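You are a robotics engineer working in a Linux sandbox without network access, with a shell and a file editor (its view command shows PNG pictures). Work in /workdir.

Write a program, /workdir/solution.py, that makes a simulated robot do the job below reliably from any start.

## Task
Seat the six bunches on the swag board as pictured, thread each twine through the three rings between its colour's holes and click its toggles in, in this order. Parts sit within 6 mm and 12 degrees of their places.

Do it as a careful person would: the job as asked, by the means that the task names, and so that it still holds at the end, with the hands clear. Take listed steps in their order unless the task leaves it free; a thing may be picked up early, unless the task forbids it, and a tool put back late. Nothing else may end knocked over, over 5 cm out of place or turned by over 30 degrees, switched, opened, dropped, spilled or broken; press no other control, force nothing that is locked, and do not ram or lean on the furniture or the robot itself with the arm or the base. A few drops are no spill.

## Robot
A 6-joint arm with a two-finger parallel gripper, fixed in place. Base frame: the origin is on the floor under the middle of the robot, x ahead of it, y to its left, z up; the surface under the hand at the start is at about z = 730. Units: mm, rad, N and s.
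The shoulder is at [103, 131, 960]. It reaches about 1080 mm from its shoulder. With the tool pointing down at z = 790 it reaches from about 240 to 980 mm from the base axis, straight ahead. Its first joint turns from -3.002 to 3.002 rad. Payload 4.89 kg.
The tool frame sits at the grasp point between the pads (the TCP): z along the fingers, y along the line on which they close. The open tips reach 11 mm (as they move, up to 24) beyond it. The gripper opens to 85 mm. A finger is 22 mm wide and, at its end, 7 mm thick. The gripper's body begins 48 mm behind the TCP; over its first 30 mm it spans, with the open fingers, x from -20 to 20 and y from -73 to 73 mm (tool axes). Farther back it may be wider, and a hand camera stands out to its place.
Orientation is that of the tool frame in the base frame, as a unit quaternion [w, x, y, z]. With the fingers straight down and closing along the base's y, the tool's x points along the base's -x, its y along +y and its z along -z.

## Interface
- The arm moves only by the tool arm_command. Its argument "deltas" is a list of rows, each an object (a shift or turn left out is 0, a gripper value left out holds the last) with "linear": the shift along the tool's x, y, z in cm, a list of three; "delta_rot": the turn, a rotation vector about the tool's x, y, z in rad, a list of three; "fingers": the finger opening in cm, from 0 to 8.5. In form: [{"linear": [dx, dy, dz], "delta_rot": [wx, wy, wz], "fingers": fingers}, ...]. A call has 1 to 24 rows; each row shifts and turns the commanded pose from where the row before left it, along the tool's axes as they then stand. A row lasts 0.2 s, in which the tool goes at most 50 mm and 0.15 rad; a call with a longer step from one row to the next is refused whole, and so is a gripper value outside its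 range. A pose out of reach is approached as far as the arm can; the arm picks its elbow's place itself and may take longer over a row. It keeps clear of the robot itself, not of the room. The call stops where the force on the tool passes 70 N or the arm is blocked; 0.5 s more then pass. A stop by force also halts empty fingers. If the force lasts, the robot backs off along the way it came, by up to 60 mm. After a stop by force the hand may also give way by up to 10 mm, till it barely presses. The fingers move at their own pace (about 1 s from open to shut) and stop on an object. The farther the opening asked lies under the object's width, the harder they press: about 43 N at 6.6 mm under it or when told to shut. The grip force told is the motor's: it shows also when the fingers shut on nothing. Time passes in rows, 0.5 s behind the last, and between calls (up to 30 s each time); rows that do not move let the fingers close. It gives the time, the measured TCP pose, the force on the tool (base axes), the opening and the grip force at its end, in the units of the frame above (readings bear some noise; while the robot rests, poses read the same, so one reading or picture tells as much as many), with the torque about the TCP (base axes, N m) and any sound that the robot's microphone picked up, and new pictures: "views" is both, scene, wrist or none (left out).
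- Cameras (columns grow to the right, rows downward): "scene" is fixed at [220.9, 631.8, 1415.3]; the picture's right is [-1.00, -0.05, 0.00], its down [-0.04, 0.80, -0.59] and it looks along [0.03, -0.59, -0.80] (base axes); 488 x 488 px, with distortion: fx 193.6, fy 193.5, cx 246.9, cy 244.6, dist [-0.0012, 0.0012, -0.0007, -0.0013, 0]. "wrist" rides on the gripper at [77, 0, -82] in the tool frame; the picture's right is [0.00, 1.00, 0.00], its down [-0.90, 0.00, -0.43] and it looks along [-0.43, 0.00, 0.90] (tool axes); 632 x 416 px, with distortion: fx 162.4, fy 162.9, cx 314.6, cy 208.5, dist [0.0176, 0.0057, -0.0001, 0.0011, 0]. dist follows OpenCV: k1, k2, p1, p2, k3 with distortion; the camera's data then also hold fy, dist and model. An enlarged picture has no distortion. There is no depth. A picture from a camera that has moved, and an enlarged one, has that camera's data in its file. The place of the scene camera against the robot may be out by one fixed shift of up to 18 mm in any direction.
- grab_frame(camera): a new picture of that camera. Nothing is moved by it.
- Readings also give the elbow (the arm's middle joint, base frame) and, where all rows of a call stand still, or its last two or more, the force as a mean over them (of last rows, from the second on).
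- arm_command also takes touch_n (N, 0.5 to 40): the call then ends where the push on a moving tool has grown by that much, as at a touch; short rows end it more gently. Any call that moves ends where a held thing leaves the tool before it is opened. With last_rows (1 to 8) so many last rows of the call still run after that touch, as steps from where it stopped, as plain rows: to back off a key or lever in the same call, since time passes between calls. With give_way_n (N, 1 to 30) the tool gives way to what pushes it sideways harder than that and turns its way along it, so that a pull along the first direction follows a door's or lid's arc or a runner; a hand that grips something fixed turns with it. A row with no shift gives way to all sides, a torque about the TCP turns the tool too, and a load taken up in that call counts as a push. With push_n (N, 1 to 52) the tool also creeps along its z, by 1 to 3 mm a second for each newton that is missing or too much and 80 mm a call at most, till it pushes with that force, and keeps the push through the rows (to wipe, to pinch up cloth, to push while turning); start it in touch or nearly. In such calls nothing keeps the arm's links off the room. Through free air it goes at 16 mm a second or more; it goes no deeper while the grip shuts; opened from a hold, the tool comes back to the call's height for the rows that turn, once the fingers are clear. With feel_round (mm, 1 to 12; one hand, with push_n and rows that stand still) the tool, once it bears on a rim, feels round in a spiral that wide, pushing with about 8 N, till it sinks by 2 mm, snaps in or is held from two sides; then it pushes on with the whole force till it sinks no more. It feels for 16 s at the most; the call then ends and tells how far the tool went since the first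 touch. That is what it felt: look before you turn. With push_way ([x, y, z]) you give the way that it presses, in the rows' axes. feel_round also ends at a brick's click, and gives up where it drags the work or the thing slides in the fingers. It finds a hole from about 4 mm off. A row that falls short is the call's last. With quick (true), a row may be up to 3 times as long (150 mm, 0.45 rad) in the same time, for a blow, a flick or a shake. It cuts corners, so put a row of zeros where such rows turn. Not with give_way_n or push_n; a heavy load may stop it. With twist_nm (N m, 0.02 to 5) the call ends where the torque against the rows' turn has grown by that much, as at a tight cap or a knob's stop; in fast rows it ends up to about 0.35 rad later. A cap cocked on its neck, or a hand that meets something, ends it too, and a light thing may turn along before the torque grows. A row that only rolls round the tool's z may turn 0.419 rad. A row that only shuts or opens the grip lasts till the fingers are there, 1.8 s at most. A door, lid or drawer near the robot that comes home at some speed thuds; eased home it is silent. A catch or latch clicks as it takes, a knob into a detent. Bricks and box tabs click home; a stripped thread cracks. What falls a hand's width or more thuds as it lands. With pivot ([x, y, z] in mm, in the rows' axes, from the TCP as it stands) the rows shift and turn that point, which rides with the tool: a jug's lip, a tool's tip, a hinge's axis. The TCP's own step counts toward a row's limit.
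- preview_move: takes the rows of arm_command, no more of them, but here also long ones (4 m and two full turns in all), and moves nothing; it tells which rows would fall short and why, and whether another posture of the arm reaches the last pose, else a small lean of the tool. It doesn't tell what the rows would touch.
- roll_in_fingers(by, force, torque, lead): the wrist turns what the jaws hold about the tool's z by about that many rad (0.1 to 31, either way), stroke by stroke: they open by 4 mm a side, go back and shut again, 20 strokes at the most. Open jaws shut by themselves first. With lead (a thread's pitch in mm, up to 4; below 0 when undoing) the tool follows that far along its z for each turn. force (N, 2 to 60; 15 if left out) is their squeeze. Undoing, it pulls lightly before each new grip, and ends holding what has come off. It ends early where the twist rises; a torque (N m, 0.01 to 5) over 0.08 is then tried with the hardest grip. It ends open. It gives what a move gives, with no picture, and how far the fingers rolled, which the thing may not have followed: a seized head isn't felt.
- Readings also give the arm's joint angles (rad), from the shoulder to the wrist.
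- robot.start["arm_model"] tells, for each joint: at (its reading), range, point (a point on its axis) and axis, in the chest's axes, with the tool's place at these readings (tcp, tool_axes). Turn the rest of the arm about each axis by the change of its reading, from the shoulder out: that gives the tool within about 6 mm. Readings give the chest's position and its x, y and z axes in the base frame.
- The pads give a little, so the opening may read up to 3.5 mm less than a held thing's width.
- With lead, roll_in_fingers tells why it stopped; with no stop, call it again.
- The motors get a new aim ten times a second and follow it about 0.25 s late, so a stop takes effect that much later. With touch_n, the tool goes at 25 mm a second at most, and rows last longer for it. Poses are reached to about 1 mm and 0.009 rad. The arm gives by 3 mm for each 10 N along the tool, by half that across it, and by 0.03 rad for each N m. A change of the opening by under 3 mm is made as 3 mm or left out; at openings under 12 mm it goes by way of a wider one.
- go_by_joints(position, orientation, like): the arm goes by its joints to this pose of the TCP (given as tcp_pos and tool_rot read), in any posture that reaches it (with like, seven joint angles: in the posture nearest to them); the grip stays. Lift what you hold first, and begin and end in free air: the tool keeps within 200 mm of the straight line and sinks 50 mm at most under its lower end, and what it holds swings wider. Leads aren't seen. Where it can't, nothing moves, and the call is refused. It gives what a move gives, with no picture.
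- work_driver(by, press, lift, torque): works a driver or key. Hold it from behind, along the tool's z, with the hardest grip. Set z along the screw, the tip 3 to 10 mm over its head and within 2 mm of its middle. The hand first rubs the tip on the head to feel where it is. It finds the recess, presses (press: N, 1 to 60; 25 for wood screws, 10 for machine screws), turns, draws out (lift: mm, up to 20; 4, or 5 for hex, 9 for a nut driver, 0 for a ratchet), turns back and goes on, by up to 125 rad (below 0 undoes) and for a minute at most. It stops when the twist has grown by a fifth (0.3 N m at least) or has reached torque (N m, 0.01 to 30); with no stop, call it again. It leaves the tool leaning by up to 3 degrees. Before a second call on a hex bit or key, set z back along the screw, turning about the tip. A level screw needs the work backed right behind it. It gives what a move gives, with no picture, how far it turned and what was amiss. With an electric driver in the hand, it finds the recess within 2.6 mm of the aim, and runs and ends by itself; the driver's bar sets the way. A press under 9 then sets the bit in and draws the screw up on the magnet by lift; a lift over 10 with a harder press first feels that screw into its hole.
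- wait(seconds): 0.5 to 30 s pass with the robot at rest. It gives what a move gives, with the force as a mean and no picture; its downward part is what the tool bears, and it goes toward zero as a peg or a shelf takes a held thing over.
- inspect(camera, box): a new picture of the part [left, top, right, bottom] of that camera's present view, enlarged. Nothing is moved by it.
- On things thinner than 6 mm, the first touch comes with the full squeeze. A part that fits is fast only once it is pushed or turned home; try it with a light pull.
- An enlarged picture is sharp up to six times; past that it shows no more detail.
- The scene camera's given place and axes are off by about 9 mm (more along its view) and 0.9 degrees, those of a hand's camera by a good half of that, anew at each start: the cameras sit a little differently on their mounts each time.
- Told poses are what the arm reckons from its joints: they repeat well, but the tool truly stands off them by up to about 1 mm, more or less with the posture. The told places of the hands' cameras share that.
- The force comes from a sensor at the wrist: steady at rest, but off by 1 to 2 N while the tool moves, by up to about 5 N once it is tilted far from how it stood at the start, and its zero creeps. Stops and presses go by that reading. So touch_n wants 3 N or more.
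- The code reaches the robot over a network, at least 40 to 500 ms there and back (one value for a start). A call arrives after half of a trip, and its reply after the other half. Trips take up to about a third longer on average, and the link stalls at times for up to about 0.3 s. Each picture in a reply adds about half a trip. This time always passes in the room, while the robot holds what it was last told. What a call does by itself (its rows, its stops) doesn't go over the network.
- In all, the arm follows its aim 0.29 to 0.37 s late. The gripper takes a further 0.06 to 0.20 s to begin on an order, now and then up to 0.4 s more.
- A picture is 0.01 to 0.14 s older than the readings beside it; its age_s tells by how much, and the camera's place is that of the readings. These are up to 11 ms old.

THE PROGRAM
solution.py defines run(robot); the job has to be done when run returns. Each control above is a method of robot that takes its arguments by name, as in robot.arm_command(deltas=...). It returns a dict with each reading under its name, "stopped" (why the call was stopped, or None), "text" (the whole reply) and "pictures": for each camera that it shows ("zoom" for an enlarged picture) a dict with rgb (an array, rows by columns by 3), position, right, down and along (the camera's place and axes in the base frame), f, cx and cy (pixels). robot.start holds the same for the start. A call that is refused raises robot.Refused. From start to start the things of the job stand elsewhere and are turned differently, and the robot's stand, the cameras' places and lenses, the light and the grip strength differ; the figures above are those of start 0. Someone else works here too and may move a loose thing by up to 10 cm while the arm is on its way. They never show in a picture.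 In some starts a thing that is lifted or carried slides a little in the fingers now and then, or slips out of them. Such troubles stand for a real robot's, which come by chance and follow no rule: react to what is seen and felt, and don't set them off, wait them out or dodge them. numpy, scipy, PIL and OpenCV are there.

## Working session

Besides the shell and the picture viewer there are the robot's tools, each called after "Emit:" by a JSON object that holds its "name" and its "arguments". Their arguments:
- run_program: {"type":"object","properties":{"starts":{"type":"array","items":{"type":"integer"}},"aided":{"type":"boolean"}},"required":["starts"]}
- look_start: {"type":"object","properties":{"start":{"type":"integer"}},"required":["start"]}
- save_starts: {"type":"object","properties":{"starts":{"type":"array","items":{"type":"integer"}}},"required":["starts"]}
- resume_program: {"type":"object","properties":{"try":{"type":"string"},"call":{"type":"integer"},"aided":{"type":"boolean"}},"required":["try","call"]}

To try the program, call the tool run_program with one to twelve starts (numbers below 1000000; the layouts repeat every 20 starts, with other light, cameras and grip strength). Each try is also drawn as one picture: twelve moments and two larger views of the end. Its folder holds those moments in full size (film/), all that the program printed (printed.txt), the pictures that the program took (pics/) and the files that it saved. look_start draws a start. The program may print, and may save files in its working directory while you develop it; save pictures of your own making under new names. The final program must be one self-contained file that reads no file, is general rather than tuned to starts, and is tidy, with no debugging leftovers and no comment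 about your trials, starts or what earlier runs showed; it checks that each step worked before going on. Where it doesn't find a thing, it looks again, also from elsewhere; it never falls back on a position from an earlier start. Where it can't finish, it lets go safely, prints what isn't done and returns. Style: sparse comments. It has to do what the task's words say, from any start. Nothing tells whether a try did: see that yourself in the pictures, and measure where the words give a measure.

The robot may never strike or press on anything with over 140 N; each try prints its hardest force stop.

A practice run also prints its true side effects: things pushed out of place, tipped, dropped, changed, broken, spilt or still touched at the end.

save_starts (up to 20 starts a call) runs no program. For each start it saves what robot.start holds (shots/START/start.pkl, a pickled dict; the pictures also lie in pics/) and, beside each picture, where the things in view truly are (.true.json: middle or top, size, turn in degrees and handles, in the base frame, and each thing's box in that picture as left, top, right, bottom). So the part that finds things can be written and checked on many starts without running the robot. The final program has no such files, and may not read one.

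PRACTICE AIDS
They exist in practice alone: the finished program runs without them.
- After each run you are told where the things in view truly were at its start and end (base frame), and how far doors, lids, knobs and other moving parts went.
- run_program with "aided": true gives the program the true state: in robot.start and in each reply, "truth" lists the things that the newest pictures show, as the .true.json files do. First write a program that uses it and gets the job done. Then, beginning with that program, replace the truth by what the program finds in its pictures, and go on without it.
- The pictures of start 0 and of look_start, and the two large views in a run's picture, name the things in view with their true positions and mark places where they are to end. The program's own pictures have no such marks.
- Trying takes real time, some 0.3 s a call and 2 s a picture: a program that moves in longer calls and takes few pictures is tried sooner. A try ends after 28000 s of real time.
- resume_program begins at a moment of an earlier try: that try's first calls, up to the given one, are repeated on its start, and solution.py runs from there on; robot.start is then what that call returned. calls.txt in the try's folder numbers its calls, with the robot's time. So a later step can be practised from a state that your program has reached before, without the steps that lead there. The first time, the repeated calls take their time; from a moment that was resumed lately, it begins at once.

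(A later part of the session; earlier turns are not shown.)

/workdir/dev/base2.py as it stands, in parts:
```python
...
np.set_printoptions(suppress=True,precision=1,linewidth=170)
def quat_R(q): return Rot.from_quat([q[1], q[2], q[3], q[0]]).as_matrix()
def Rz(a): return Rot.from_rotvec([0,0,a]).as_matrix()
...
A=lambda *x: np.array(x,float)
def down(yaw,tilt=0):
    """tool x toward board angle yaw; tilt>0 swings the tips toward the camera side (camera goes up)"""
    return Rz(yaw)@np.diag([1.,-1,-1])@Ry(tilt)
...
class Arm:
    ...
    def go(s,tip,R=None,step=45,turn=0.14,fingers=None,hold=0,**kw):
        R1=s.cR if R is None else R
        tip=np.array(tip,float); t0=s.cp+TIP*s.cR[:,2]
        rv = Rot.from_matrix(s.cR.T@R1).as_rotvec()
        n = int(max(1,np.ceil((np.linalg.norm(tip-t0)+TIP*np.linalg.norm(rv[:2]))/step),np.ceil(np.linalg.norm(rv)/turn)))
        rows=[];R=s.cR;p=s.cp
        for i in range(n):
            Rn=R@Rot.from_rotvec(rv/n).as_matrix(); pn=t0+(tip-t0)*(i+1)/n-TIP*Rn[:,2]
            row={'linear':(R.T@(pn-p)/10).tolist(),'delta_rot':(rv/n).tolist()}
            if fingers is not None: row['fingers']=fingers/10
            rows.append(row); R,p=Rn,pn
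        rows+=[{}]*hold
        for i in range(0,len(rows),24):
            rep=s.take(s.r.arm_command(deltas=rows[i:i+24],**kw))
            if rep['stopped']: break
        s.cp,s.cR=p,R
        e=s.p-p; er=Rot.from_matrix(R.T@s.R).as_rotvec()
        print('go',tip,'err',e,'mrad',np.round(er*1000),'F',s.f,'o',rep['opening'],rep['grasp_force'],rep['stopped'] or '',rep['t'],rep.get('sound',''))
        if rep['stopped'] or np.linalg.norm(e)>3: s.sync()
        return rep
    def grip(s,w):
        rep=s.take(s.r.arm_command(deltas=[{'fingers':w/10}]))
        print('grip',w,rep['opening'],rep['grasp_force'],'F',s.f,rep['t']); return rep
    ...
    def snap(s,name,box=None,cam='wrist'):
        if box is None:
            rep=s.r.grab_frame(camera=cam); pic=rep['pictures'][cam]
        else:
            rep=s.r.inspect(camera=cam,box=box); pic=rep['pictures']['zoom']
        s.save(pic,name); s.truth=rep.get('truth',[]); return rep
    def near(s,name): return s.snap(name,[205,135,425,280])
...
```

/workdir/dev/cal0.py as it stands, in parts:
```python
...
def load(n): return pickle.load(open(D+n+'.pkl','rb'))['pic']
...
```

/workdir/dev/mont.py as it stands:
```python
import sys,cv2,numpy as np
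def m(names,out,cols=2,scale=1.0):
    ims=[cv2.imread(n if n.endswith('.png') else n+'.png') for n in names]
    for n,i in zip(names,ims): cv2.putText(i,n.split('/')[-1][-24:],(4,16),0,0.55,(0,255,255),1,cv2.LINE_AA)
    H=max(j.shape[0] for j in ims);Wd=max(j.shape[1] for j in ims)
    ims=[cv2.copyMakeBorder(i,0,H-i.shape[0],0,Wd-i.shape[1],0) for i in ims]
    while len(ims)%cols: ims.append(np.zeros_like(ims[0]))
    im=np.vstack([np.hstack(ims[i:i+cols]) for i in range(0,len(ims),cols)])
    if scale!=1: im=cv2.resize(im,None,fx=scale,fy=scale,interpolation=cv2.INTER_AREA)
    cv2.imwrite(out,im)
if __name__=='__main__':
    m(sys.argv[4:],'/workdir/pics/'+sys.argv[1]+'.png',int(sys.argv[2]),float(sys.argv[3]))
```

```bash
cd /workdir/runs/005*; head -60 printed.txt | cut -c1-170; python3 ../../dev/mont.py a 4 0.5 {berry,heather,willow}{0,1,2,3}
```

```text
go [  0.  40. 790.] err [0.2 0.1 0.6] mrad [-2.  0. -0.] F [-0.3 -0.   0.3] o 85.1 0.0  2.1 
grip 0 0.0 25.9 F [-0.3 -0.3  0.2] 4.1
go [  0.  40. 748.] err [-0.  -0.1  0.4] mrad [-2.  2. -0.] F [-0.1 -0.3  0.9] o 0.0 26.0  5.0 
go [  0.  40. 735.] err [-0.1  0.   5.9] mrad [-2.  0. -0.] F [0.  0.  0.7] o 0.0 25.5 stopped in row 10: the force on the tool changed by as much as was asked; the comma
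tip z [ -0.1  40.  740.9]
[ -0.1  40.  740.9] [-0.1 -0.   0.8]
go [  0.  40. 770.] err [ 1.   0.5 -0.5] mrad [2. 0. 0.] F [0.5 0.1 0.6] o 0.0 25.6  9.7 
grip 13 12.9 0.0 F [ 0.2 -0.1  0.3] 11.0
go [  0.  40. 748.] err [ 0.5 -0.1  0.4] mrad [2. 0. 0.] F [ 0.3  0.6 -0.2] o 12.9 0.0  12.0 
go [  0.  40. 735.] err [0.6 0.1 6. ] mrad [2. 0. 0.] F [0.3 0.2 0.6] o 12.9 0.1 stopped in row 9: the force on the tool changed by as much as was asked; the commanded po
tip z [  0.6  40.1 741. ]
[  0.6  40.1 741. ] [0.2 0.5 0.2]
go [  0.  40. 770.] err [-0.   0.  -0.2] mrad [0. 0. 0.] F [-0.4  0.4  0.2] o 12.9 0.0  16.5 
grip 30 29.9 0.0 F [-0.3  0.4  0. ] 17.8
go [  0.  40. 748.] err [ 0.1 -0.6  0.4] mrad [0. 0. 0.] F [-0.1  0.4  0.4] o 29.9 0.0  18.8 
go [  0.  40. 735.] err [-0.1 -0.6  5.5] mrad [0. 0. 0.] F [-0.   0.3  1.3] o 29.9 0.1 stopped in row 10: the force on the tool changed by as much as was asked; the comma
tip z [ -0.1  39.4 740.5]
[ -0.1  39.4 740.5] [-0.1  0.4  1. ]
go [  0.  40. 770.] err [ 0.3  1.  -0.2] mrad [0. 0. 0.] F [-0.1  0.5  0.1] o 29.9 0.1  23.3 
go [  0.  40. 800.] err [-0.   0.1  0.2] mrad [0. 0. 0.] F [ 0.7  0.2 -0.2] o 29.9 0.2  24.2 
go [-262.5  -43.2  800. ] err [-0.2  0.5  0.1] mrad [-4.  2.  0.] F [-0.6  0.4  0.2] o 29.9 0.1  26.4 
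[('ringed berry bunch', array([-262.7,  -95. ,  759. ]), 90.0, 0)]
go [-262.5  -43.2  761. ] err [-0.6  0.3 -0.1] mrad [-2.  0.  0.] F [-0.2  0.3  0.2] o 29.9 0.0  27.6 
grip 0 4.8 29.4 F [-0.   0.3  0. ] 29.4
go [-262.5  -43.2  803. ] err [ 0.   0.5 -0.1] mrad [-2.  0.  0.] F [ 0.3 -0.1 -0.3] o 4.8 29.2  30.7 
[('ringed berry bunch', array([-262.7,  -95. ,  801. ]), 90.0, 0)]
go [-95.  128.8 803. ] err [-1.1  0.4 -0.1] mrad [0. 0. 0.] F [0.2 0.  0.2] o 4.8 28.9  32.8 
go [-95.  128.8 781. ] err [-0.1  0.8  0.2] mrad [-2.  0.  0.] F [-0.2  0.1  0.3] o 4.8 29.7  34.0 
[('ringed berry bunch', array([-94.7,  77. , 779. ]), 90.0, 0)]
go [-95.  128.8 759. ] err [-0.3  0.6  1.7] mrad [-2.  0.  0.] F [-0.1  0.3  0.9] o 4.8 29.1 stopped in row 11: the force on the tool changed by as much as was asked; the
[-95.3 129.4 760.7]
grip 20 20.0 0.0 F [-0.2  0.9  0.9] 38.5
go [-95.  128.8 800. ] err [0.3 0.2 0.2] mrad [ 2. -2. -0.] F [-0.5  0.2 -0.5] o 20.0 0.0  39.6 
[('ringed berry bunch', array([-94.7,  77. , 759. ]), 90.0, 0)]
go [-157.5  -43.2  800. ] err [ 0.6 -0.2  0.1] mrad [0. 4. 0.] F [-0.3  0.3  0.1] o 29.9 0.0  41.5 
[('ringed heather bunch', array([-156.7,  -95. ,  759. ]), 90.0, 0)]
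go [-157.5  -43.2  761. ] err [ 0.4 -0.2  0. ] mrad [0. 0. 0.] F [-0.3  0.6 -0.1] o 29.9 0.1  42.8 
grip 0 4.8 29.2 F [-0.2  0.7 -0.1] 44.3
go [-157.5  -43.2  803. ] err [ 0.7 -0.2 -0.1] mrad [-0.  2.  0.] F [-0.3  0.4  0. ] o 4.8 28.5  45.7 
[('ringed heather bunch', array([-156.7,  -95. ,  801. ]), 90.0, 0)]
go [185.  128.8 803. ] err [ 0.4 -0.1 -1.2] mrad [-0.  2.  0.] F [-0.6  0.5  0.4] o 4.8 29.2  48.5 
go [185.  128.8 781. ] err [ 0.5 -0.3 -1. ] mrad [0. 0. 0.] F [0.  0.  0.2] o 4.8 29.8  49.7 
[('ringed heather bunch', array([185.3,  77. , 778. ]), 90.0, 0)]
go [185.  128.8 759. ] err [ 0.6 -0.5  2. ] mrad [0. 0. 0.] F [0.5 0.2 0.8] o 4.8 29.3 stopped in row 11: the force on the tool changed by as much as was asked; the comma
[185.6 128.3 761. ]
grip 20 20.0 0.0 F [0.2 0.2 0.5] 53.9
go [185.  128.8 800. ] err [-0.2  0.5  0.1] mrad [0. 0. 0.] F [-0.3  0.4 -0.2] o 20.0 0.1  55.1 
[('ringed heather bunch', array([185.3,  77. , 759. ]), 90.0, 0)]
go [-52.5 -43.2 800. ] err [0.1 0.5 0.5] mrad [-2.  2.  0.] F [-0.4  0.5  1. ] o 29.9 0.0  57.3 
[('ringed willow bunch', array([-52.7, -95. , 759. ]), 90.0, 0)]
go [-52.5 -43.2 761. ] err [ 0.  -0.   1.2] mrad [0. 0. 0.] F [-0.3 -0.3  0.6] o 29.9 0.0  58.6 
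grip 0 4.8 29.5 F [-0.3  0.1  0.3] 60.1
go [-52.5 -43.2 803. ] err [0.1 0.5 0.9] mrad [0. 0. 0.] F [-0.   0.2 -0.4] o 4.8 29.2  61.5 
[('ringed willow bunch', array([-51.7, -95. , 801. ]), 90.0, 0)]
go [-275.   128.8  803. ] err [0.1 0.4 1. ] mrad [-0.  2.  0.] F [-0.3 -0.2  0.5] o 4.8 29.5  63.7 
go [-275.   128.8  781. ] err [0.5 0.6 1.6] mrad [0. 0. 0.] F [0.1 0.  0.2] o 4.8 29.3  64.9 
[('ringed willow bunch', array([-274.7,   77. ,  780. ]), 90.0, 0)]
go [-275.   128.8  759. ] err [-0.1  0.2  3.1] mrad [0. 0. 0.] F [-0.7  0.2  1.2] o 4.8 29.4 stopped in row 11: the force on the tool changed by as much as was asked; the
[-275.1  129.   762.1]
grip 20 20.0 0.1 F [-0.6  0.1  0.7] 69.6
```

View /workdir/pics/a.png

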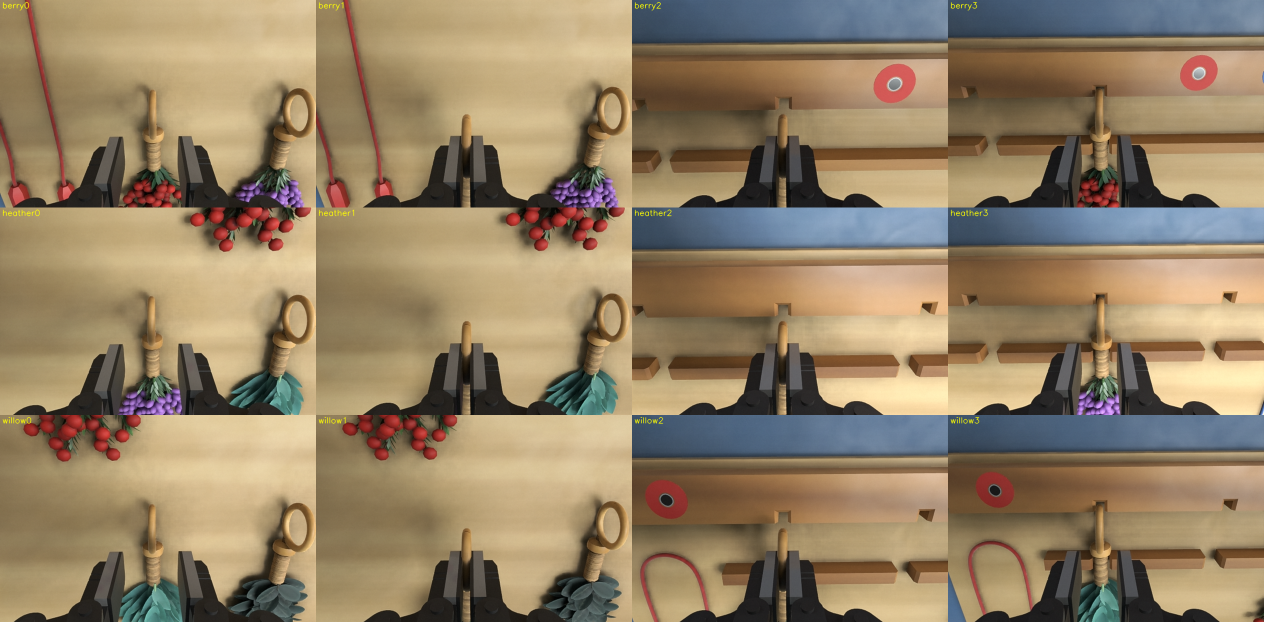

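```bash
cd /workdir; python3 - <<'EOF'
s=open('dev/base2.py').read()
s=s.replace("def quat_R","LOG=open('log.txt','w')\ndef print(*a):\n    LOG.write(' '.join(str(x) for x in a)+'\\n'); LOG.flush()\ndef quat_R",1).replace("rep['stopped'] or ''","(rep['stopped'] or '')[:50]")
open('dev/base2.py','w').write(s)
EOF
cat > dev/e4.py <<'EOF'
def run(robot):
    a=Arm(robot,A(495,-25.3,0),Rz(np.pi/2))
    def tg():
        for t in a.truth:
            if 'blue' in t['name']: print('   ',t['name'],a.B.T@(np.array(t['centre'])-a.c),{k:v for k,v in t.items() if k in('yaw','tilt','foot_top_z')})
    a.go((300,-50,830),down(np.pi)); a.go((343,-121,790),down(1.5*np.pi),fingers=25); a.near('t0'); tg()
    a.go((343,-121,743),step=15); a.near('t1'); a.grip(0); a.near('t2'); tg()
    a.go((343,-121,770),step=15); a.near('t3'); tg()
    a.go((350,0,770),down(1.25*np.pi),step=20); a.snap('t4')
    a.go((335,127,764),down(np.pi),step=20); a.snap('t5')
    a.go((325,127.5,758.3)); a.near('t6'); tg()
    a.go((290,127.5,758.3),step=5,touch_n=3); a.near('t7'); tg()
    a.grip(19); a.near('t8'); tg()
    a.go((290,127.5,790),step=10); a.near('t9'); tg()
    a.go((247,126,790),step=20); a.near('t10'); tg(); a.snap('t11')
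EOF
cat dev/base2.py dev/e4.py > solution.py
```

```text
(no output)
```

Emit:
{"name": "resume_program", "arguments": {"try": "005_start3", "call": 97, "aided": true}}

```text
start 3: the program ran to its end; ended at 144 s after 24 calls; force stops 0; side effects: none; picture: runs/006_start3/film.png
truly, at the start (base frame, mm): ringed willow bunch middle [590.0, -78.0, 759.0], turned 90.0 degrees; ringed bud bunch middle [590.0, 132.0, 759.0], turned 90.0 degrees; ringed berry bunch middle [590.0, -288.0, 759.0], turned 90.0 degrees; ringed fern bunch middle [590.0, 238.0, 759.0], turned 90.0 degrees; ringed heather bunch middle [590.0, -182.0, 759.0], turned 90.0 degrees; ringed eucalyptus bunch middle [590.0, 28.0, 759.0], turned 90.0 degrees; red twine middle [495.0, -390.0, 743.0]; red toggle middle [633.0, -412.0, 747.0], turned 90.0 degrees; red toggle middle [633.0, -368.0, 747.0], turned 90.0 degrees; blue twine middle [495.0, 340.0, 743.0]; blue toggle middle [633.0, 362.0, 747.0], turned 90.0 degrees; blue toggle middle [633.0, 318.0, 747.0], turned 90.0 degrees; swag board middle [495.0, -25.0, 743.0], turned 90.0 degrees
truly, at the end (base frame, mm): ringed willow bunch middle [418.0, -300.0, 759.0], turned 90.0 degrees; ringed bud bunch middle [419.0, -211.0, 759.0], turned 90.0 degrees; ringed berry bunch middle [418.0, -120.0, 759.0], turned 90.0 degrees; ringed fern bunch middle [418.0, 70.0, 759.0], turned 90.0 degrees; ringed heather bunch middle [418.0, 160.0, 759.0], turned 90.0 degrees; ringed eucalyptus bunch middle [419.0, 250.0, 759.0], turned 89.0 degrees; red twine middle [495.0, -390.0, 743.0]; red toggle middle [633.0, -412.0, 747.0], turned 90.0 degrees; red toggle middle [633.0, -368.0, 747.0], turned 90.0 degrees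; blue twine middle [457.0, 338.0, 743.0]; blue toggle middle [634.0, 362.0, 747.0], turned 90.0 degrees; blue toggle middle [364.0, 252.0, 753.0], turned 25.0 degrees; swag board middle [495.0, -25.0, 743.0], turned 90.0 degrees
```

```bash
cd /workdir/runs/006*; cat log.txt | cut -c1-170; python3 ../../dev/mont.py a 3 0.75 t{0..11}
```

```text
go [300. -50. 830.] err [-0.7 -0.8  0.5] mrad [0. 3. 3.] F [-0.2  0.3  0.4] o 20.0 0.0  123.5 
go [ 343. -121.  790.] err [-0.5 -0.6  0.9] mrad [-0.  0. -0.] F [-0.7  0.5 -0.3] o 24.8 0.0  126.6 
    blue twine [365.3   0.  743. ] {}
    blue toggle [ 387.3 -138.   747. ] {'yaw': 90.0, 'tilt': 90, 'foot_top_z': [741.0, 754.0]}
    blue toggle [ 343.3 -138.   747. ] {'yaw': 90.0, 'tilt': 90, 'foot_top_z': [741.0, 754.0]}
go [ 343. -121.  743.] err [-0.4 -0.7  1.1] mrad [-0.  0.  2.] F [-0.3 -0.4  0.7] o 24.8 0.1  128.2 
grip 0 14.7 32.2 F [-0.2 -0.5  0.9] 129.7
    blue twine [365.3   0.  743. ] {}
    blue toggle [ 387.3 -139.   747. ] {'yaw': 90.0, 'tilt': 90, 'foot_top_z': [741.0, 754.0]}
    blue toggle [ 342.3 -138.   748. ] {'yaw': 90.0, 'tilt': 90, 'foot_top_z': [741.0, 754.0]}
go [ 343. -121.  770.] err [-0.3 -0.7  0.9] mrad [-0.  0.  2.] F [-0.   0.1 -0.3] o 14.7 31.5  131.0 
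    blue twine [365.3  -2.  746. ] {}
    blue toggle [ 387.3 -139.   747. ] {'yaw': 90.0, 'tilt': 90, 'foot_top_z': [741.0, 754.0]}
    blue toggle [ 342.3 -139.   774. ] {'yaw': 90.0, 'tilt': 90, 'foot_top_z': [768.0, 781.0]}
go [350.   0. 770.] err [-0.5 -0.8  1.3] mrad [ 1. -3. -1.] F [0.3 0.  0.1] o 14.7 32.0  133.2 
go [335. 127. 764.] err [-0.5 -0.7  0.6] mrad [-3.  0. -3.] F [ 0.5 -0.1  0.2] o 14.7 31.5  135.5 
go [325.  127.5 758.3] err [-0.6 -0.1  0.9] mrad [-3.  0. -3.] F [ 0.3 -0.7  0.2] o 14.7 31.6  136.6 
    blue twine [367.3  35.  744. ] {}
    blue toggle [ 387.3 -139.   747. ] {'yaw': 90.0, 'tilt': 90, 'foot_top_z': [741.0, 754.0]}
    blue toggle [307.3 127.  762. ] {'yaw': 1.0, 'tilt': 90, 'foot_top_z': [756.0, 769.0]}
go [290.  127.5 758.3] err [-0.2 -0.7  1.1] mrad [-3.  0. -3.] F [-0.2  0.3  0.9] o 14.7 31.6  138.8 
    blue twine [363.3  38.  744. ] {}
    blue toggle [ 387.3 -139.   747. ] {'yaw': 90.0, 'tilt': 90, 'foot_top_z': [741.0, 754.0]}
    blue toggle [273.3 127.  762. ] {'yaw': 1.0, 'tilt': 90, 'foot_top_z': [756.0, 769.0]}
grip 19 19.6 0.0 F [0.7 0.3 0.5] 140.3
    blue twine [363.3  38.  743. ] {}
    blue toggle [ 387.3 -139.   747. ] {'yaw': 90.0, 'tilt': 90, 'foot_top_z': [741.0, 754.0]}
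    blue toggle [277.3 131.  754. ] {'yaw': 25.0, 'tilt': 115, 'foot_top_z': [736.0, 771.0]}
go [290.  127.5 790. ] err [-1.1 -0.8  0.4] mrad [ 3. -6. -3.] F [ 0.2 -0.4  0.5] o 19.6 0.1  142.0 
    blue twine [363.3  38.  743. ] {}
    blue toggle [ 387.3 -139.   747. ] {'yaw': 90.0, 'tilt': 90, 'foot_top_z': [741.0, 754.0]}
    blue toggle [277.3 131.  753. ] {'yaw': 25.0, 'tilt': 115, 'foot_top_z': [736.0, 771.0]}
go [247. 126. 790.] err [-0.  -0.7  0.6] mrad [ 1. -7. -3.] F [ 0.4 -0.3  0.3] o 19.6 0.1  143.5 
    blue twine [363.3  38.  743. ] {}
    blue toggle [ 387.3 -139.   747. ] {'yaw': 90.0, 'tilt': 90, 'foot_top_z': [741.0, 754.0]}
    blue toggle [277.3 131.  753. ] {'yaw': 25.0, 'tilt': 115, 'foot_top_z': [736.0, 771.0]}
```

View /workdir/pics/a.png

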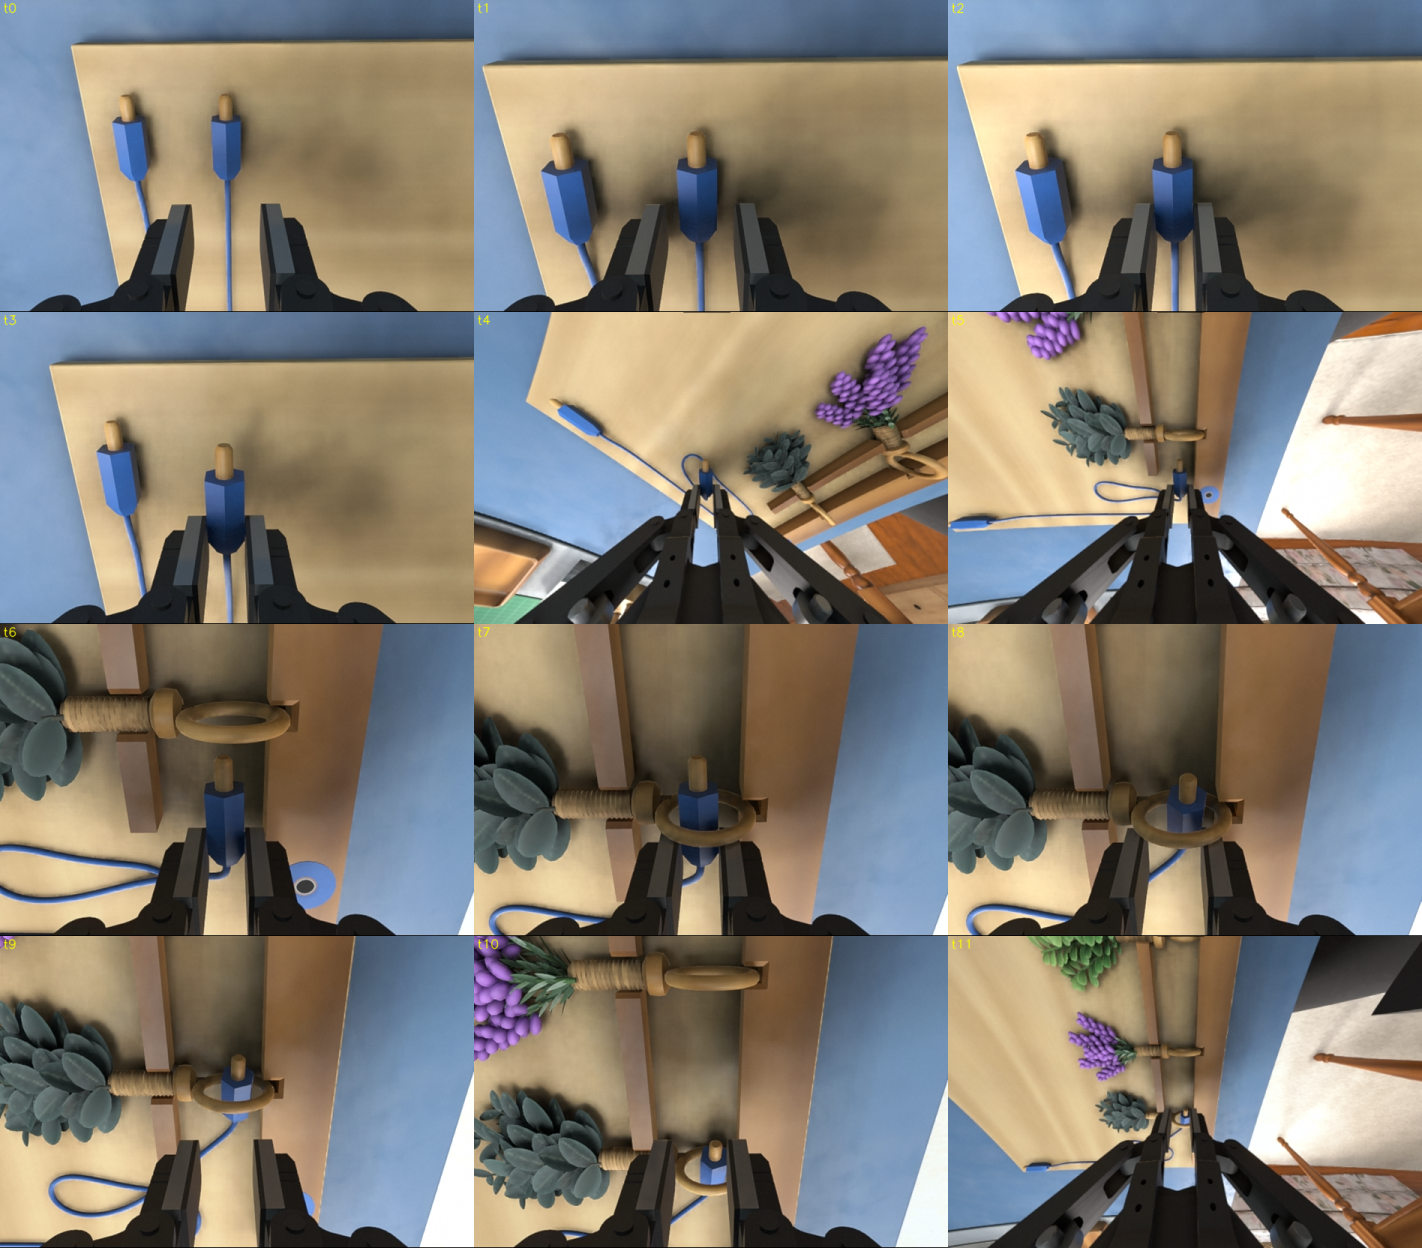

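Emit:
{"name": "save_starts", "arguments": {"starts": [20,21,22,23,24,25,26,27,28,29,30,31,32,33,34,35,36,37,38,39]}}

```text
shots/20: start.pkl, pics/000_scene.true.json, pics/000_wrist.true.json
shots/21: start.pkl, pics/000_scene.true.json, pics/000_wrist.true.json
shots/22: start.pkl, pics/000_scene.true.json, pics/000_wrist.true.json
shots/23: start.pkl, pics/000_scene.true.json, pics/000_wrist.true.json
shots/24: start.pkl, pics/000_scene.true.json, pics/000_wrist.true.json
shots/25: start.pkl, pics/000_scene.true.json, pics/000_wrist.true.json
shots/26: start.pkl, pics/000_scene.true.json, pics/000_wrist.true.json
shots/27: start.pkl, pics/000_scene.true.json, pics/000_wrist.true.json
shots/28: start.pkl, pics/000_scene.true.json, pics/000_wrist.true.json
shots/29: start.pkl, pics/000_scene.true.json, pics/000_wrist.true.json
shots/30: start.pkl, pics/000_scene.true.json, pics/000_wrist.true.json
shots/31: start.pkl, pics/000_scene.true.json, pics/000_wrist.true.json
shots/32: start.pkl, pics/000_scene.true.json, pics/000_wrist.true.json
shots/33: start.pkl, pics/000_scene.true.json, pics/000_wrist.true.json
shots/34: start.pkl, pics/000_scene.true.json, pics/000_wrist.true.json
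shots/35: start.pkl, pics/000_scene.true.json, pics/000_wrist.true.json
shots/36: start.pkl, pics/000_scene.true.json, pics/000_wrist.true.json
shots/37: start.pkl, pics/000_scene.true.json, pics/000_wrist.true.json
shots/38: start.pkl, pics/000_scene.true.json, pics/000_wrist.true.json
shots/39: start.pkl, pics/000_scene.true.json, pics/000_wrist.true.json
```

```bash
cd /workdir; mkdir -p src; cat > src/a_core.py <<'EOF'
"""Seat six bunches on the swag board, thread both twines and click their toggles in.

Work is done in the board's frame, in mm: u along the board toward the blue end,
v toward the rail with the holes, z up from the board's face.
"""
import cv2
import numpy as np
from scipy import ndimage
from scipy.optimize import least_squares
from scipy.spatial.transform import Rotation

BOARD_HALF = (410.0, 180.0)
BOARD_THICKNESS = 11.0
TABLE_HEIGHT = 730.0
RAIL_TOP = 16.0
RAIL_EDGE = 141.4
# Boxes as (u0, u1, v0, v1, top): the rail with the holes, the rail with the notches.
RAILS = ((-380.0, 380.0, RAIL_EDGE, 174.0, RAIL_TOP), (-320.0, 320.0, 90.0, 100.0, 13.0))
HOLE_V = 158.0
HOLES = (("red", -345.0), ("red", -28.0), ("blue", 28.0), ("blue", 345.0))
DISC_RADIUS = 12.4
SLOTS = (-275.0, -185.0, -95.0, 95.0, 185.0, 275.0)
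SEAT_V = 128.0
RING_RADIUS, RING_TUBE, RING_HEIGHT = 15.5, 2.6, 18.2

TIP = 24.0
FINGER_HALF_WIDTH, FINGER_THICKNESS = 11.0, 7.0
CAMERA_IN_TOOL = np.array([77.0, 0.0, -82.0])
UP = np.array([0.0, 0.0, 1.0])


class Failed(Exception):
    pass


def vec(*values):
    return np.array(values, float)


def unit(v):
    return v / np.linalg.norm(v)


def turn(rotvec):
    return cv2.Rodrigues(np.asarray(rotvec, float))[0]


def rotvec_of(matrix):
    return Rotation.from_matrix(matrix).as_rotvec()


def rot_x(angle):
    return turn((angle, 0, 0))


def rot_y(angle):
    return turn((0, angle, 0))


def rot_z(angle):
    return turn((0, 0, angle))


def wrap(angle):
    return (angle + np.pi) % (2 * np.pi) - np.pi


def heading(direction):
    return float(np.arctan2(direction[1], direction[0]))


def pointing_down(yaw, tilt=0.0, roll=0.0):
    """Tool axes with the camera's side toward yaw; a positive tilt swings the tips to that side."""
    return rot_z(yaw) @ np.diag([1.0, -1.0, -1.0]) @ rot_x(roll) @ rot_y(tilt)


class Frame:
    """A level frame within the robot's base frame."""

    def __init__(self, origin=(0, 0, 0), yaw=0.0):
        self.origin, self.yaw, self.axes = np.array(origin, float), yaw, rot_z(yaw)

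    def from_base(self, points):
        return (np.asarray(points, float) - self.origin) @ self.axes

    def to_base(self, points):
        return np.asarray(points, float) @ self.axes.T + self.origin


class View:
    """A picture with its camera's pose in a frame, corrected by the camera's mounting error."""

    def __init__(self, picture, frame, mount=np.zeros(6)):
        self.picture, self.rgb = picture, picture["rgb"]
        told = np.array([picture["right"], picture["down"], picture["along"]], float).T
        left, _, right = np.linalg.svd(told)
        told = left @ right
        self.eye = frame.from_base(picture["position"] + told @ mount[:3])
        self.axes = frame.axes.T @ told @ turn(mount[3:])
        self.f = picture["f"]
        self.centre = vec(picture["cx"], picture["cy"])
        self.dist = picture.get("dist")
        self._logs = None

    def project(self, points):
        local = (np.asarray(points, float) - self.eye) @ self.axes
        flat = local[..., :2] / np.maximum(local[..., 2:], 1e-3)
        if self.dist is not None:
            r2 = np.minimum((flat ** 2).sum(-1, keepdims=True), 9.0)
            flat = flat * (1 + self.dist[0] * r2 + self.dist[1] * r2 ** 2)
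        return self.centre + self.f * flat

    def rays(self, pixels):
        flat = (np.asarray(pixels, float) - self.centre) / self.f
        return np.concatenate([flat, np.ones_like(flat[..., :1])], -1) @ self.axes.T

    def on_level(self, pixels, z):
        rays = self.rays(pixels)
        return self.eye + rays * (z - self.eye[2]) / rays[..., 2:]

    def shows(self, pixels, margin=1):
        height, width = self.rgb.shape[:2]
        x, y = pixels[..., 0], pixels[..., 1]
        return (x >= margin) & (y >= margin) & (x < width - 1 - margin) & (y < height - 1 - margin)

    def scale_at(self, point):
        """Pixels to the millimetre."""
        return self.f / max((point - self.eye) @ self.axes[:, 2], 1.0)

    @property
    def logs(self):
        if self._logs is None:
            self._logs = np.log(cv2.GaussianBlur(self.rgb.astype(np.float32), (0, 0), 0.9) + 6)
        return self._logs

    def sample(self, image, pixels):
        flat = np.clip(pixels.reshape(-1, 2), -9, 9999).astype(np.float32)
        padded = np.pad(flat, ((0, -len(flat) % 1024), (0, 0))).reshape(-1, 1024, 2)
        values = cv2.remap(image, padded, None, cv2.INTER_LINEAR, borderMode=cv2.BORDER_REPLICATE)
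        return values.reshape(-1, *image.shape[2:])[:len(flat)].reshape(pixels.shape[:-1] + image.shape[2:])


def level_grid(low, high, cell, z):
    x, y = np.meshgrid(np.arange(low[0], high[0], cell), np.arange(low[1], high[1], cell))
    return np.stack([x, y, np.full_like(x, z, dtype=float)], -1)


EOF
cat > src/b_board.py <<'EOF'
# ---------------------------------------------------------------- finding the board

def board_guesses(views):
    """Likely frames of the board: a pale wooden oblong with the blue table all round it."""
    cell, reach = 10.0, 1300.0
    z = TABLE_HEIGHT + BOARD_THICKNESS
    grid = level_grid((-reach, -reach), (reach, reach), cell, z)
    inside, around = np.zeros((2,) + grid.shape[:2], np.float32)
    for view in views:
        pixels = view.project(grid)
        red, green, blue = np.moveaxis(view.sample(view.logs, pixels), -1, 0)
        seen = view.shows(pixels) & (np.maximum(red, blue) > np.log(55))
        wood = (red - blue > 0.2) & (red - green < 0.3)
        table = (blue - red > 0.25) & (blue - green > 0.12)
        inside += seen * (wood - 2.0 * table - 0.2 * ~wood)
        around += seen * (table - 1.0 * wood - 0.3 * ~table)
    window = level_grid((-550, -550), (551, 551), cell, 0)
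    guesses = []
    for yaw in np.radians(np.arange(0, 180, 3)):
        beyond = (np.abs((window @ rot_z(yaw))[..., :2]) - BOARD_HALF).max(-1)
        score = (cv2.filter2D(inside, -1, np.float32(beyond < 0), borderType=cv2.BORDER_CONSTANT)
                 + cv2.filter2D(around, -1, np.float32((beyond > 5) & (beyond < 75)), borderType=cv2.BORDER_CONSTANT))
        score[np.linalg.norm(grid[..., :2], axis=-1) > 950] = -np.inf
        best = np.unravel_index(score.argmax(), score.shape)
        facing = yaw if grid[best] @ rot_z(yaw)[:, 1] < 0 else yaw + np.pi
        guesses.append((score[best], Frame(grid[best], wrap(facing))))
    distinct = []
    for _, frame in sorted(guesses, key=lambda guess: -guess[0]):
        if all(np.linalg.norm(frame.origin - other.origin) > 150 or abs(wrap(frame.yaw - other.yaw)) > 0.4
               for other in distinct):
            distinct.append(frame)
    return distinct[:3]


def dye(view, colour):
    """How strongly each pixel leans to a twine's colour; wood lies well under zero."""
    red, green, blue = np.moveaxis(view.logs, -1, 0)
    if colour == "blue":
        return blue - 0.5 * (red + green) - 0.12
    return red + 0.9 * blue - 1.9 * green - 0.36


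def find_discs(view, colour):
    """The coloured discs round the holes, each as (middle, pixels on its rim)."""
    strength = dye(view, colour)
    outlines, _ = cv2.findContours(np.uint8(strength > 0), cv2.RETR_LIST, cv2.CHAIN_APPROX_NONE)
    angles = np.linspace(0, 2 * np.pi, 48, endpoint=False)
    spokes = np.stack([np.cos(angles), np.sin(angles), 0 * angles], -1)
    radii = np.linspace(DISC_RADIUS - 3.5, DISC_RADIUS + 3.0, 40)
    discs = []
    for outline in outlines:
        pixels = outline[:, 0].astype(float)
        if len(pixels) < 16 or not view.shows(pixels).all():
            continue
        rim = view.on_level(pixels, RAIL_TOP)
        middle = (rim.min(0) + rim.max(0)) / 2
        spread = np.linalg.norm(rim - middle, axis=1)
        if abs(spread.mean() - DISC_RADIUS) > 2.5 or spread.std() > 1.3:
            continue
        profile = view.sample(strength, view.project(middle + spokes[:, None] * radii[:, None]))
        inner, outer = profile[:, :5].mean(1, keepdims=True), profile[:, -4:].mean(1, keepdims=True)
        share = np.clip((profile - outer) / np.maximum(inner - outer, 1e-3), 0, 1).mean(1)
        edge = middle + spokes * (radii[0] + share * (radii[-1] - radii[0]))[:, None]
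        discs.append((middle, view.project(edge)))
    return discs


def hole_place(index):
    return vec(HOLES[index][1], HOLE_V, RAIL_TOP)


def frame_from_discs(views, frame):
    """The board's frame from three or more of its four discs, or None."""
    found = {colour: [middle for view in views for middle, _ in find_discs(view, colour)]
             for colour in ("red", "blue")}
    best = (2, 0.0, None)
    for first, second in ((0, 2), (0, 3), (1, 3)):
        for red in found["red"]:
            for blue in found["blue"]:
                span = HOLES[second][1] - HOLES[first][1]
                misfit = abs(np.linalg.norm(blue - red) / span - 1)
                if misfit > 0.07:
                    continue
                along = (blue - red) / span
                middle = red - along * HOLES[first][1]
                count = sum(any(np.linalg.norm(middle + along * u - other) < 14 for other in found[colour])
                            for colour, u in HOLES)
                if (count, -misfit) > best[:2]:
                    yaw = heading(along)
                    origin = middle - rot_z(yaw) @ vec(0, HOLE_V, RAIL_TOP)
                    best = (count, -misfit, Frame(frame.to_base(origin), frame.yaw + yaw))
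    return best[2]


def calibrate(sightings, frame):
    """The board's frame and the camera's mounting error that best explain (picture, hole, rim) sightings."""
    def unpack(x):
        return Frame(frame.origin + x[6:9], frame.yaw + x[9]), x[:6]

    def misfits(x):
        trial, mount = unpack(x)
        rims = [np.linalg.norm(View(picture, trial, mount).on_level(rim, RAIL_TOP) - hole_place(hole), axis=1)
                for picture, hole, rim in sightings]
        return np.concatenate([np.concatenate(rims) - x[10], x[:3] / 20, x[3:6] * 5])

    fit = least_squares(misfits, np.r_[np.zeros(10), DISC_RADIUS], loss="soft_l1", f_scale=0.4,
                        x_scale=[1, 1, 1, 0.01, 0.01, 0.01, 1, 1, 1, 0.01, 1])
    return (*unpack(fit.x), float(np.median(np.abs(fit.fun))))


EOF
cat > dev/t_board.py <<'EOF'
import pickle,json,time,sys,os
exec(open('/workdir/src/a_core.py').read()+open('/workdir/src/b_board.py').read())
C={}
for i in sorted(int(d) for d in os.listdir('/workdir/shots')):
    s=pickle.load(open(f'/workdir/shots/{i}/start.pkl','rb'))
    th={}
    for c in ('scene','wrist'):
        for t in json.load(open(f'/workdir/shots/{i}/pics/000_{c}.true.json'))['things']: th.setdefault(t['name'],t)
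    w=th['ringed willow bunch']; yaw=np.radians(w['yaw']); c=np.array(w['centre'])-rot_z(yaw)@vec(-52.5,-95,0)
    out=[]
    for cams in (('scene','wrist'),('scene',),('wrist',)):
        g=board_guesses([View(s['pictures'][k],Frame()) for k in cams])[0]
        out.append(f"{np.linalg.norm((g.origin-c)[:2]):4.0f} {np.degrees(wrap(g.yaw-yaw)):4.0f}")
    print(i,np.round(c),w['yaw'],' | '.join(out))
EOF
sleep 20; time python3 dev/t_board.py
```

```text
0 [ 509. -262.  759.] 45.0   12    0 |   22    0 |    2    0
1 [ 580. -404.  759.] 45.0   11    0 |   17    0 |   12    0
2 [ 403. -368.  759.] 45.0    8    0 |    4    0 |    8    0
3 [495. -25. 759.] 90.0    7    0 |    7    0 |    7    0
4 [ 580. -333.  759.] 45.0   12    0 |   20    0 |   12    0
5 [ 474. -368.  759.] 45.0    9    0 |   18    0 |    9    0
6 [ 509. -333.  759.] 45.0   17    0 |   25    0 |   11    0
7 [ 474. -368.  759.] 45.0   14    0 |   33    0 |    5    0
8 [ 545. -439.  759.] 45.0   10    0 |   19    0 |   12    0
9 [ 580. -403.  759.] 45.0   10    0 |   20    0 |    3    0
10 [495. 124. 759.] 90.0   16    0 |   25    0 |    7    0
11 [ 403. -368.  759.] 45.0    7    0 |   14    0 |    4    0
12 [ 545. -368.  759.] 45.0   23    0 |   32    0 |    9    0
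13 [ 439. -333.  759.] 45.0   16    0 |   24    0 |   13    0
14 [ 439. -403.  759.] 45.0    3    0 |    9    0 |    3    0
15 [ 580. -403.  759.] 45.0    7    0 |   20    0 |   10    0
16 [ 545. -297.  759.] 45.0   24    0 |   72    0 |    6    0
17 [ 509. -333.  759.] 45.0   12    0 |   12    0 |    3    0
18 [ 509. -333.  759.] 45.0   20    0 |   20    0 |   23    3
19 [ 474. -297.  759.] 45.0   15    0 |   21    0 |    7    0
20 [ 509. -262.  759.] 45.0    8    0 |   18    0 |    2    0
21 [ 580. -404.  759.] 45.0    4    0 |    4    0 |   21    0
22 [ 403. -368.  759.] 45.0    4    0 |    4    0 |    4    0
23 [495. -25. 759.] 90.0    7    0 |   16    0 |    7    0
24 [ 580. -333.  759.] 45.0   12    0 |   17    0 |   12    0
25 [ 474. -368.  759.] 45.0    6    0 |   16    0 |   16    0
26 [ 509. -333.  759.] 45.0   23    3 |   24    0 |   20    0
27 [ 474. -368.  759.] 45.0    6    0 |   14    0 |    5    0
28 [ 545. -439.  759.] 45.0    5    0 |    5    0 |   10    0
29 [ 580. -403.  759.] 45.0    3    0 |   10    0 |   10    0
30 [495. 124. 759.] 90.0    7    0 |    7    0 |   16    0
31 [ 403. -368.  759.] 45.0   10    0 |   10    0 |    8    0
32 [ 545. -368.  759.] 45.0    6    0 |   19    0 |    5    0
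33 [ 439. -333.  759.] 45.0   11    0 |   17    0 |   21    0
34 [ 439. -403.  759.] 45.0    7    0 |    7    0 |   12    0
35 [ 580. -404.  759.] 45.0    4    0 |   12    0 |   17    0
36 [ 545. -297.  759.] 45.0   27    0 |   37    0 |    8    0
37 [ 509. -333.  759.] 45.0   11    0 |   21    0 |    3    0
38 [ 509. -333.  759.] 45.0   11    0 |   21    0 |    9    0
39 [ 474. -297.  759.] 45.0   14    0 |   14    0 |    9    0
real	1m2.487s
user	1m1.982s
sys	0m0.457s
```

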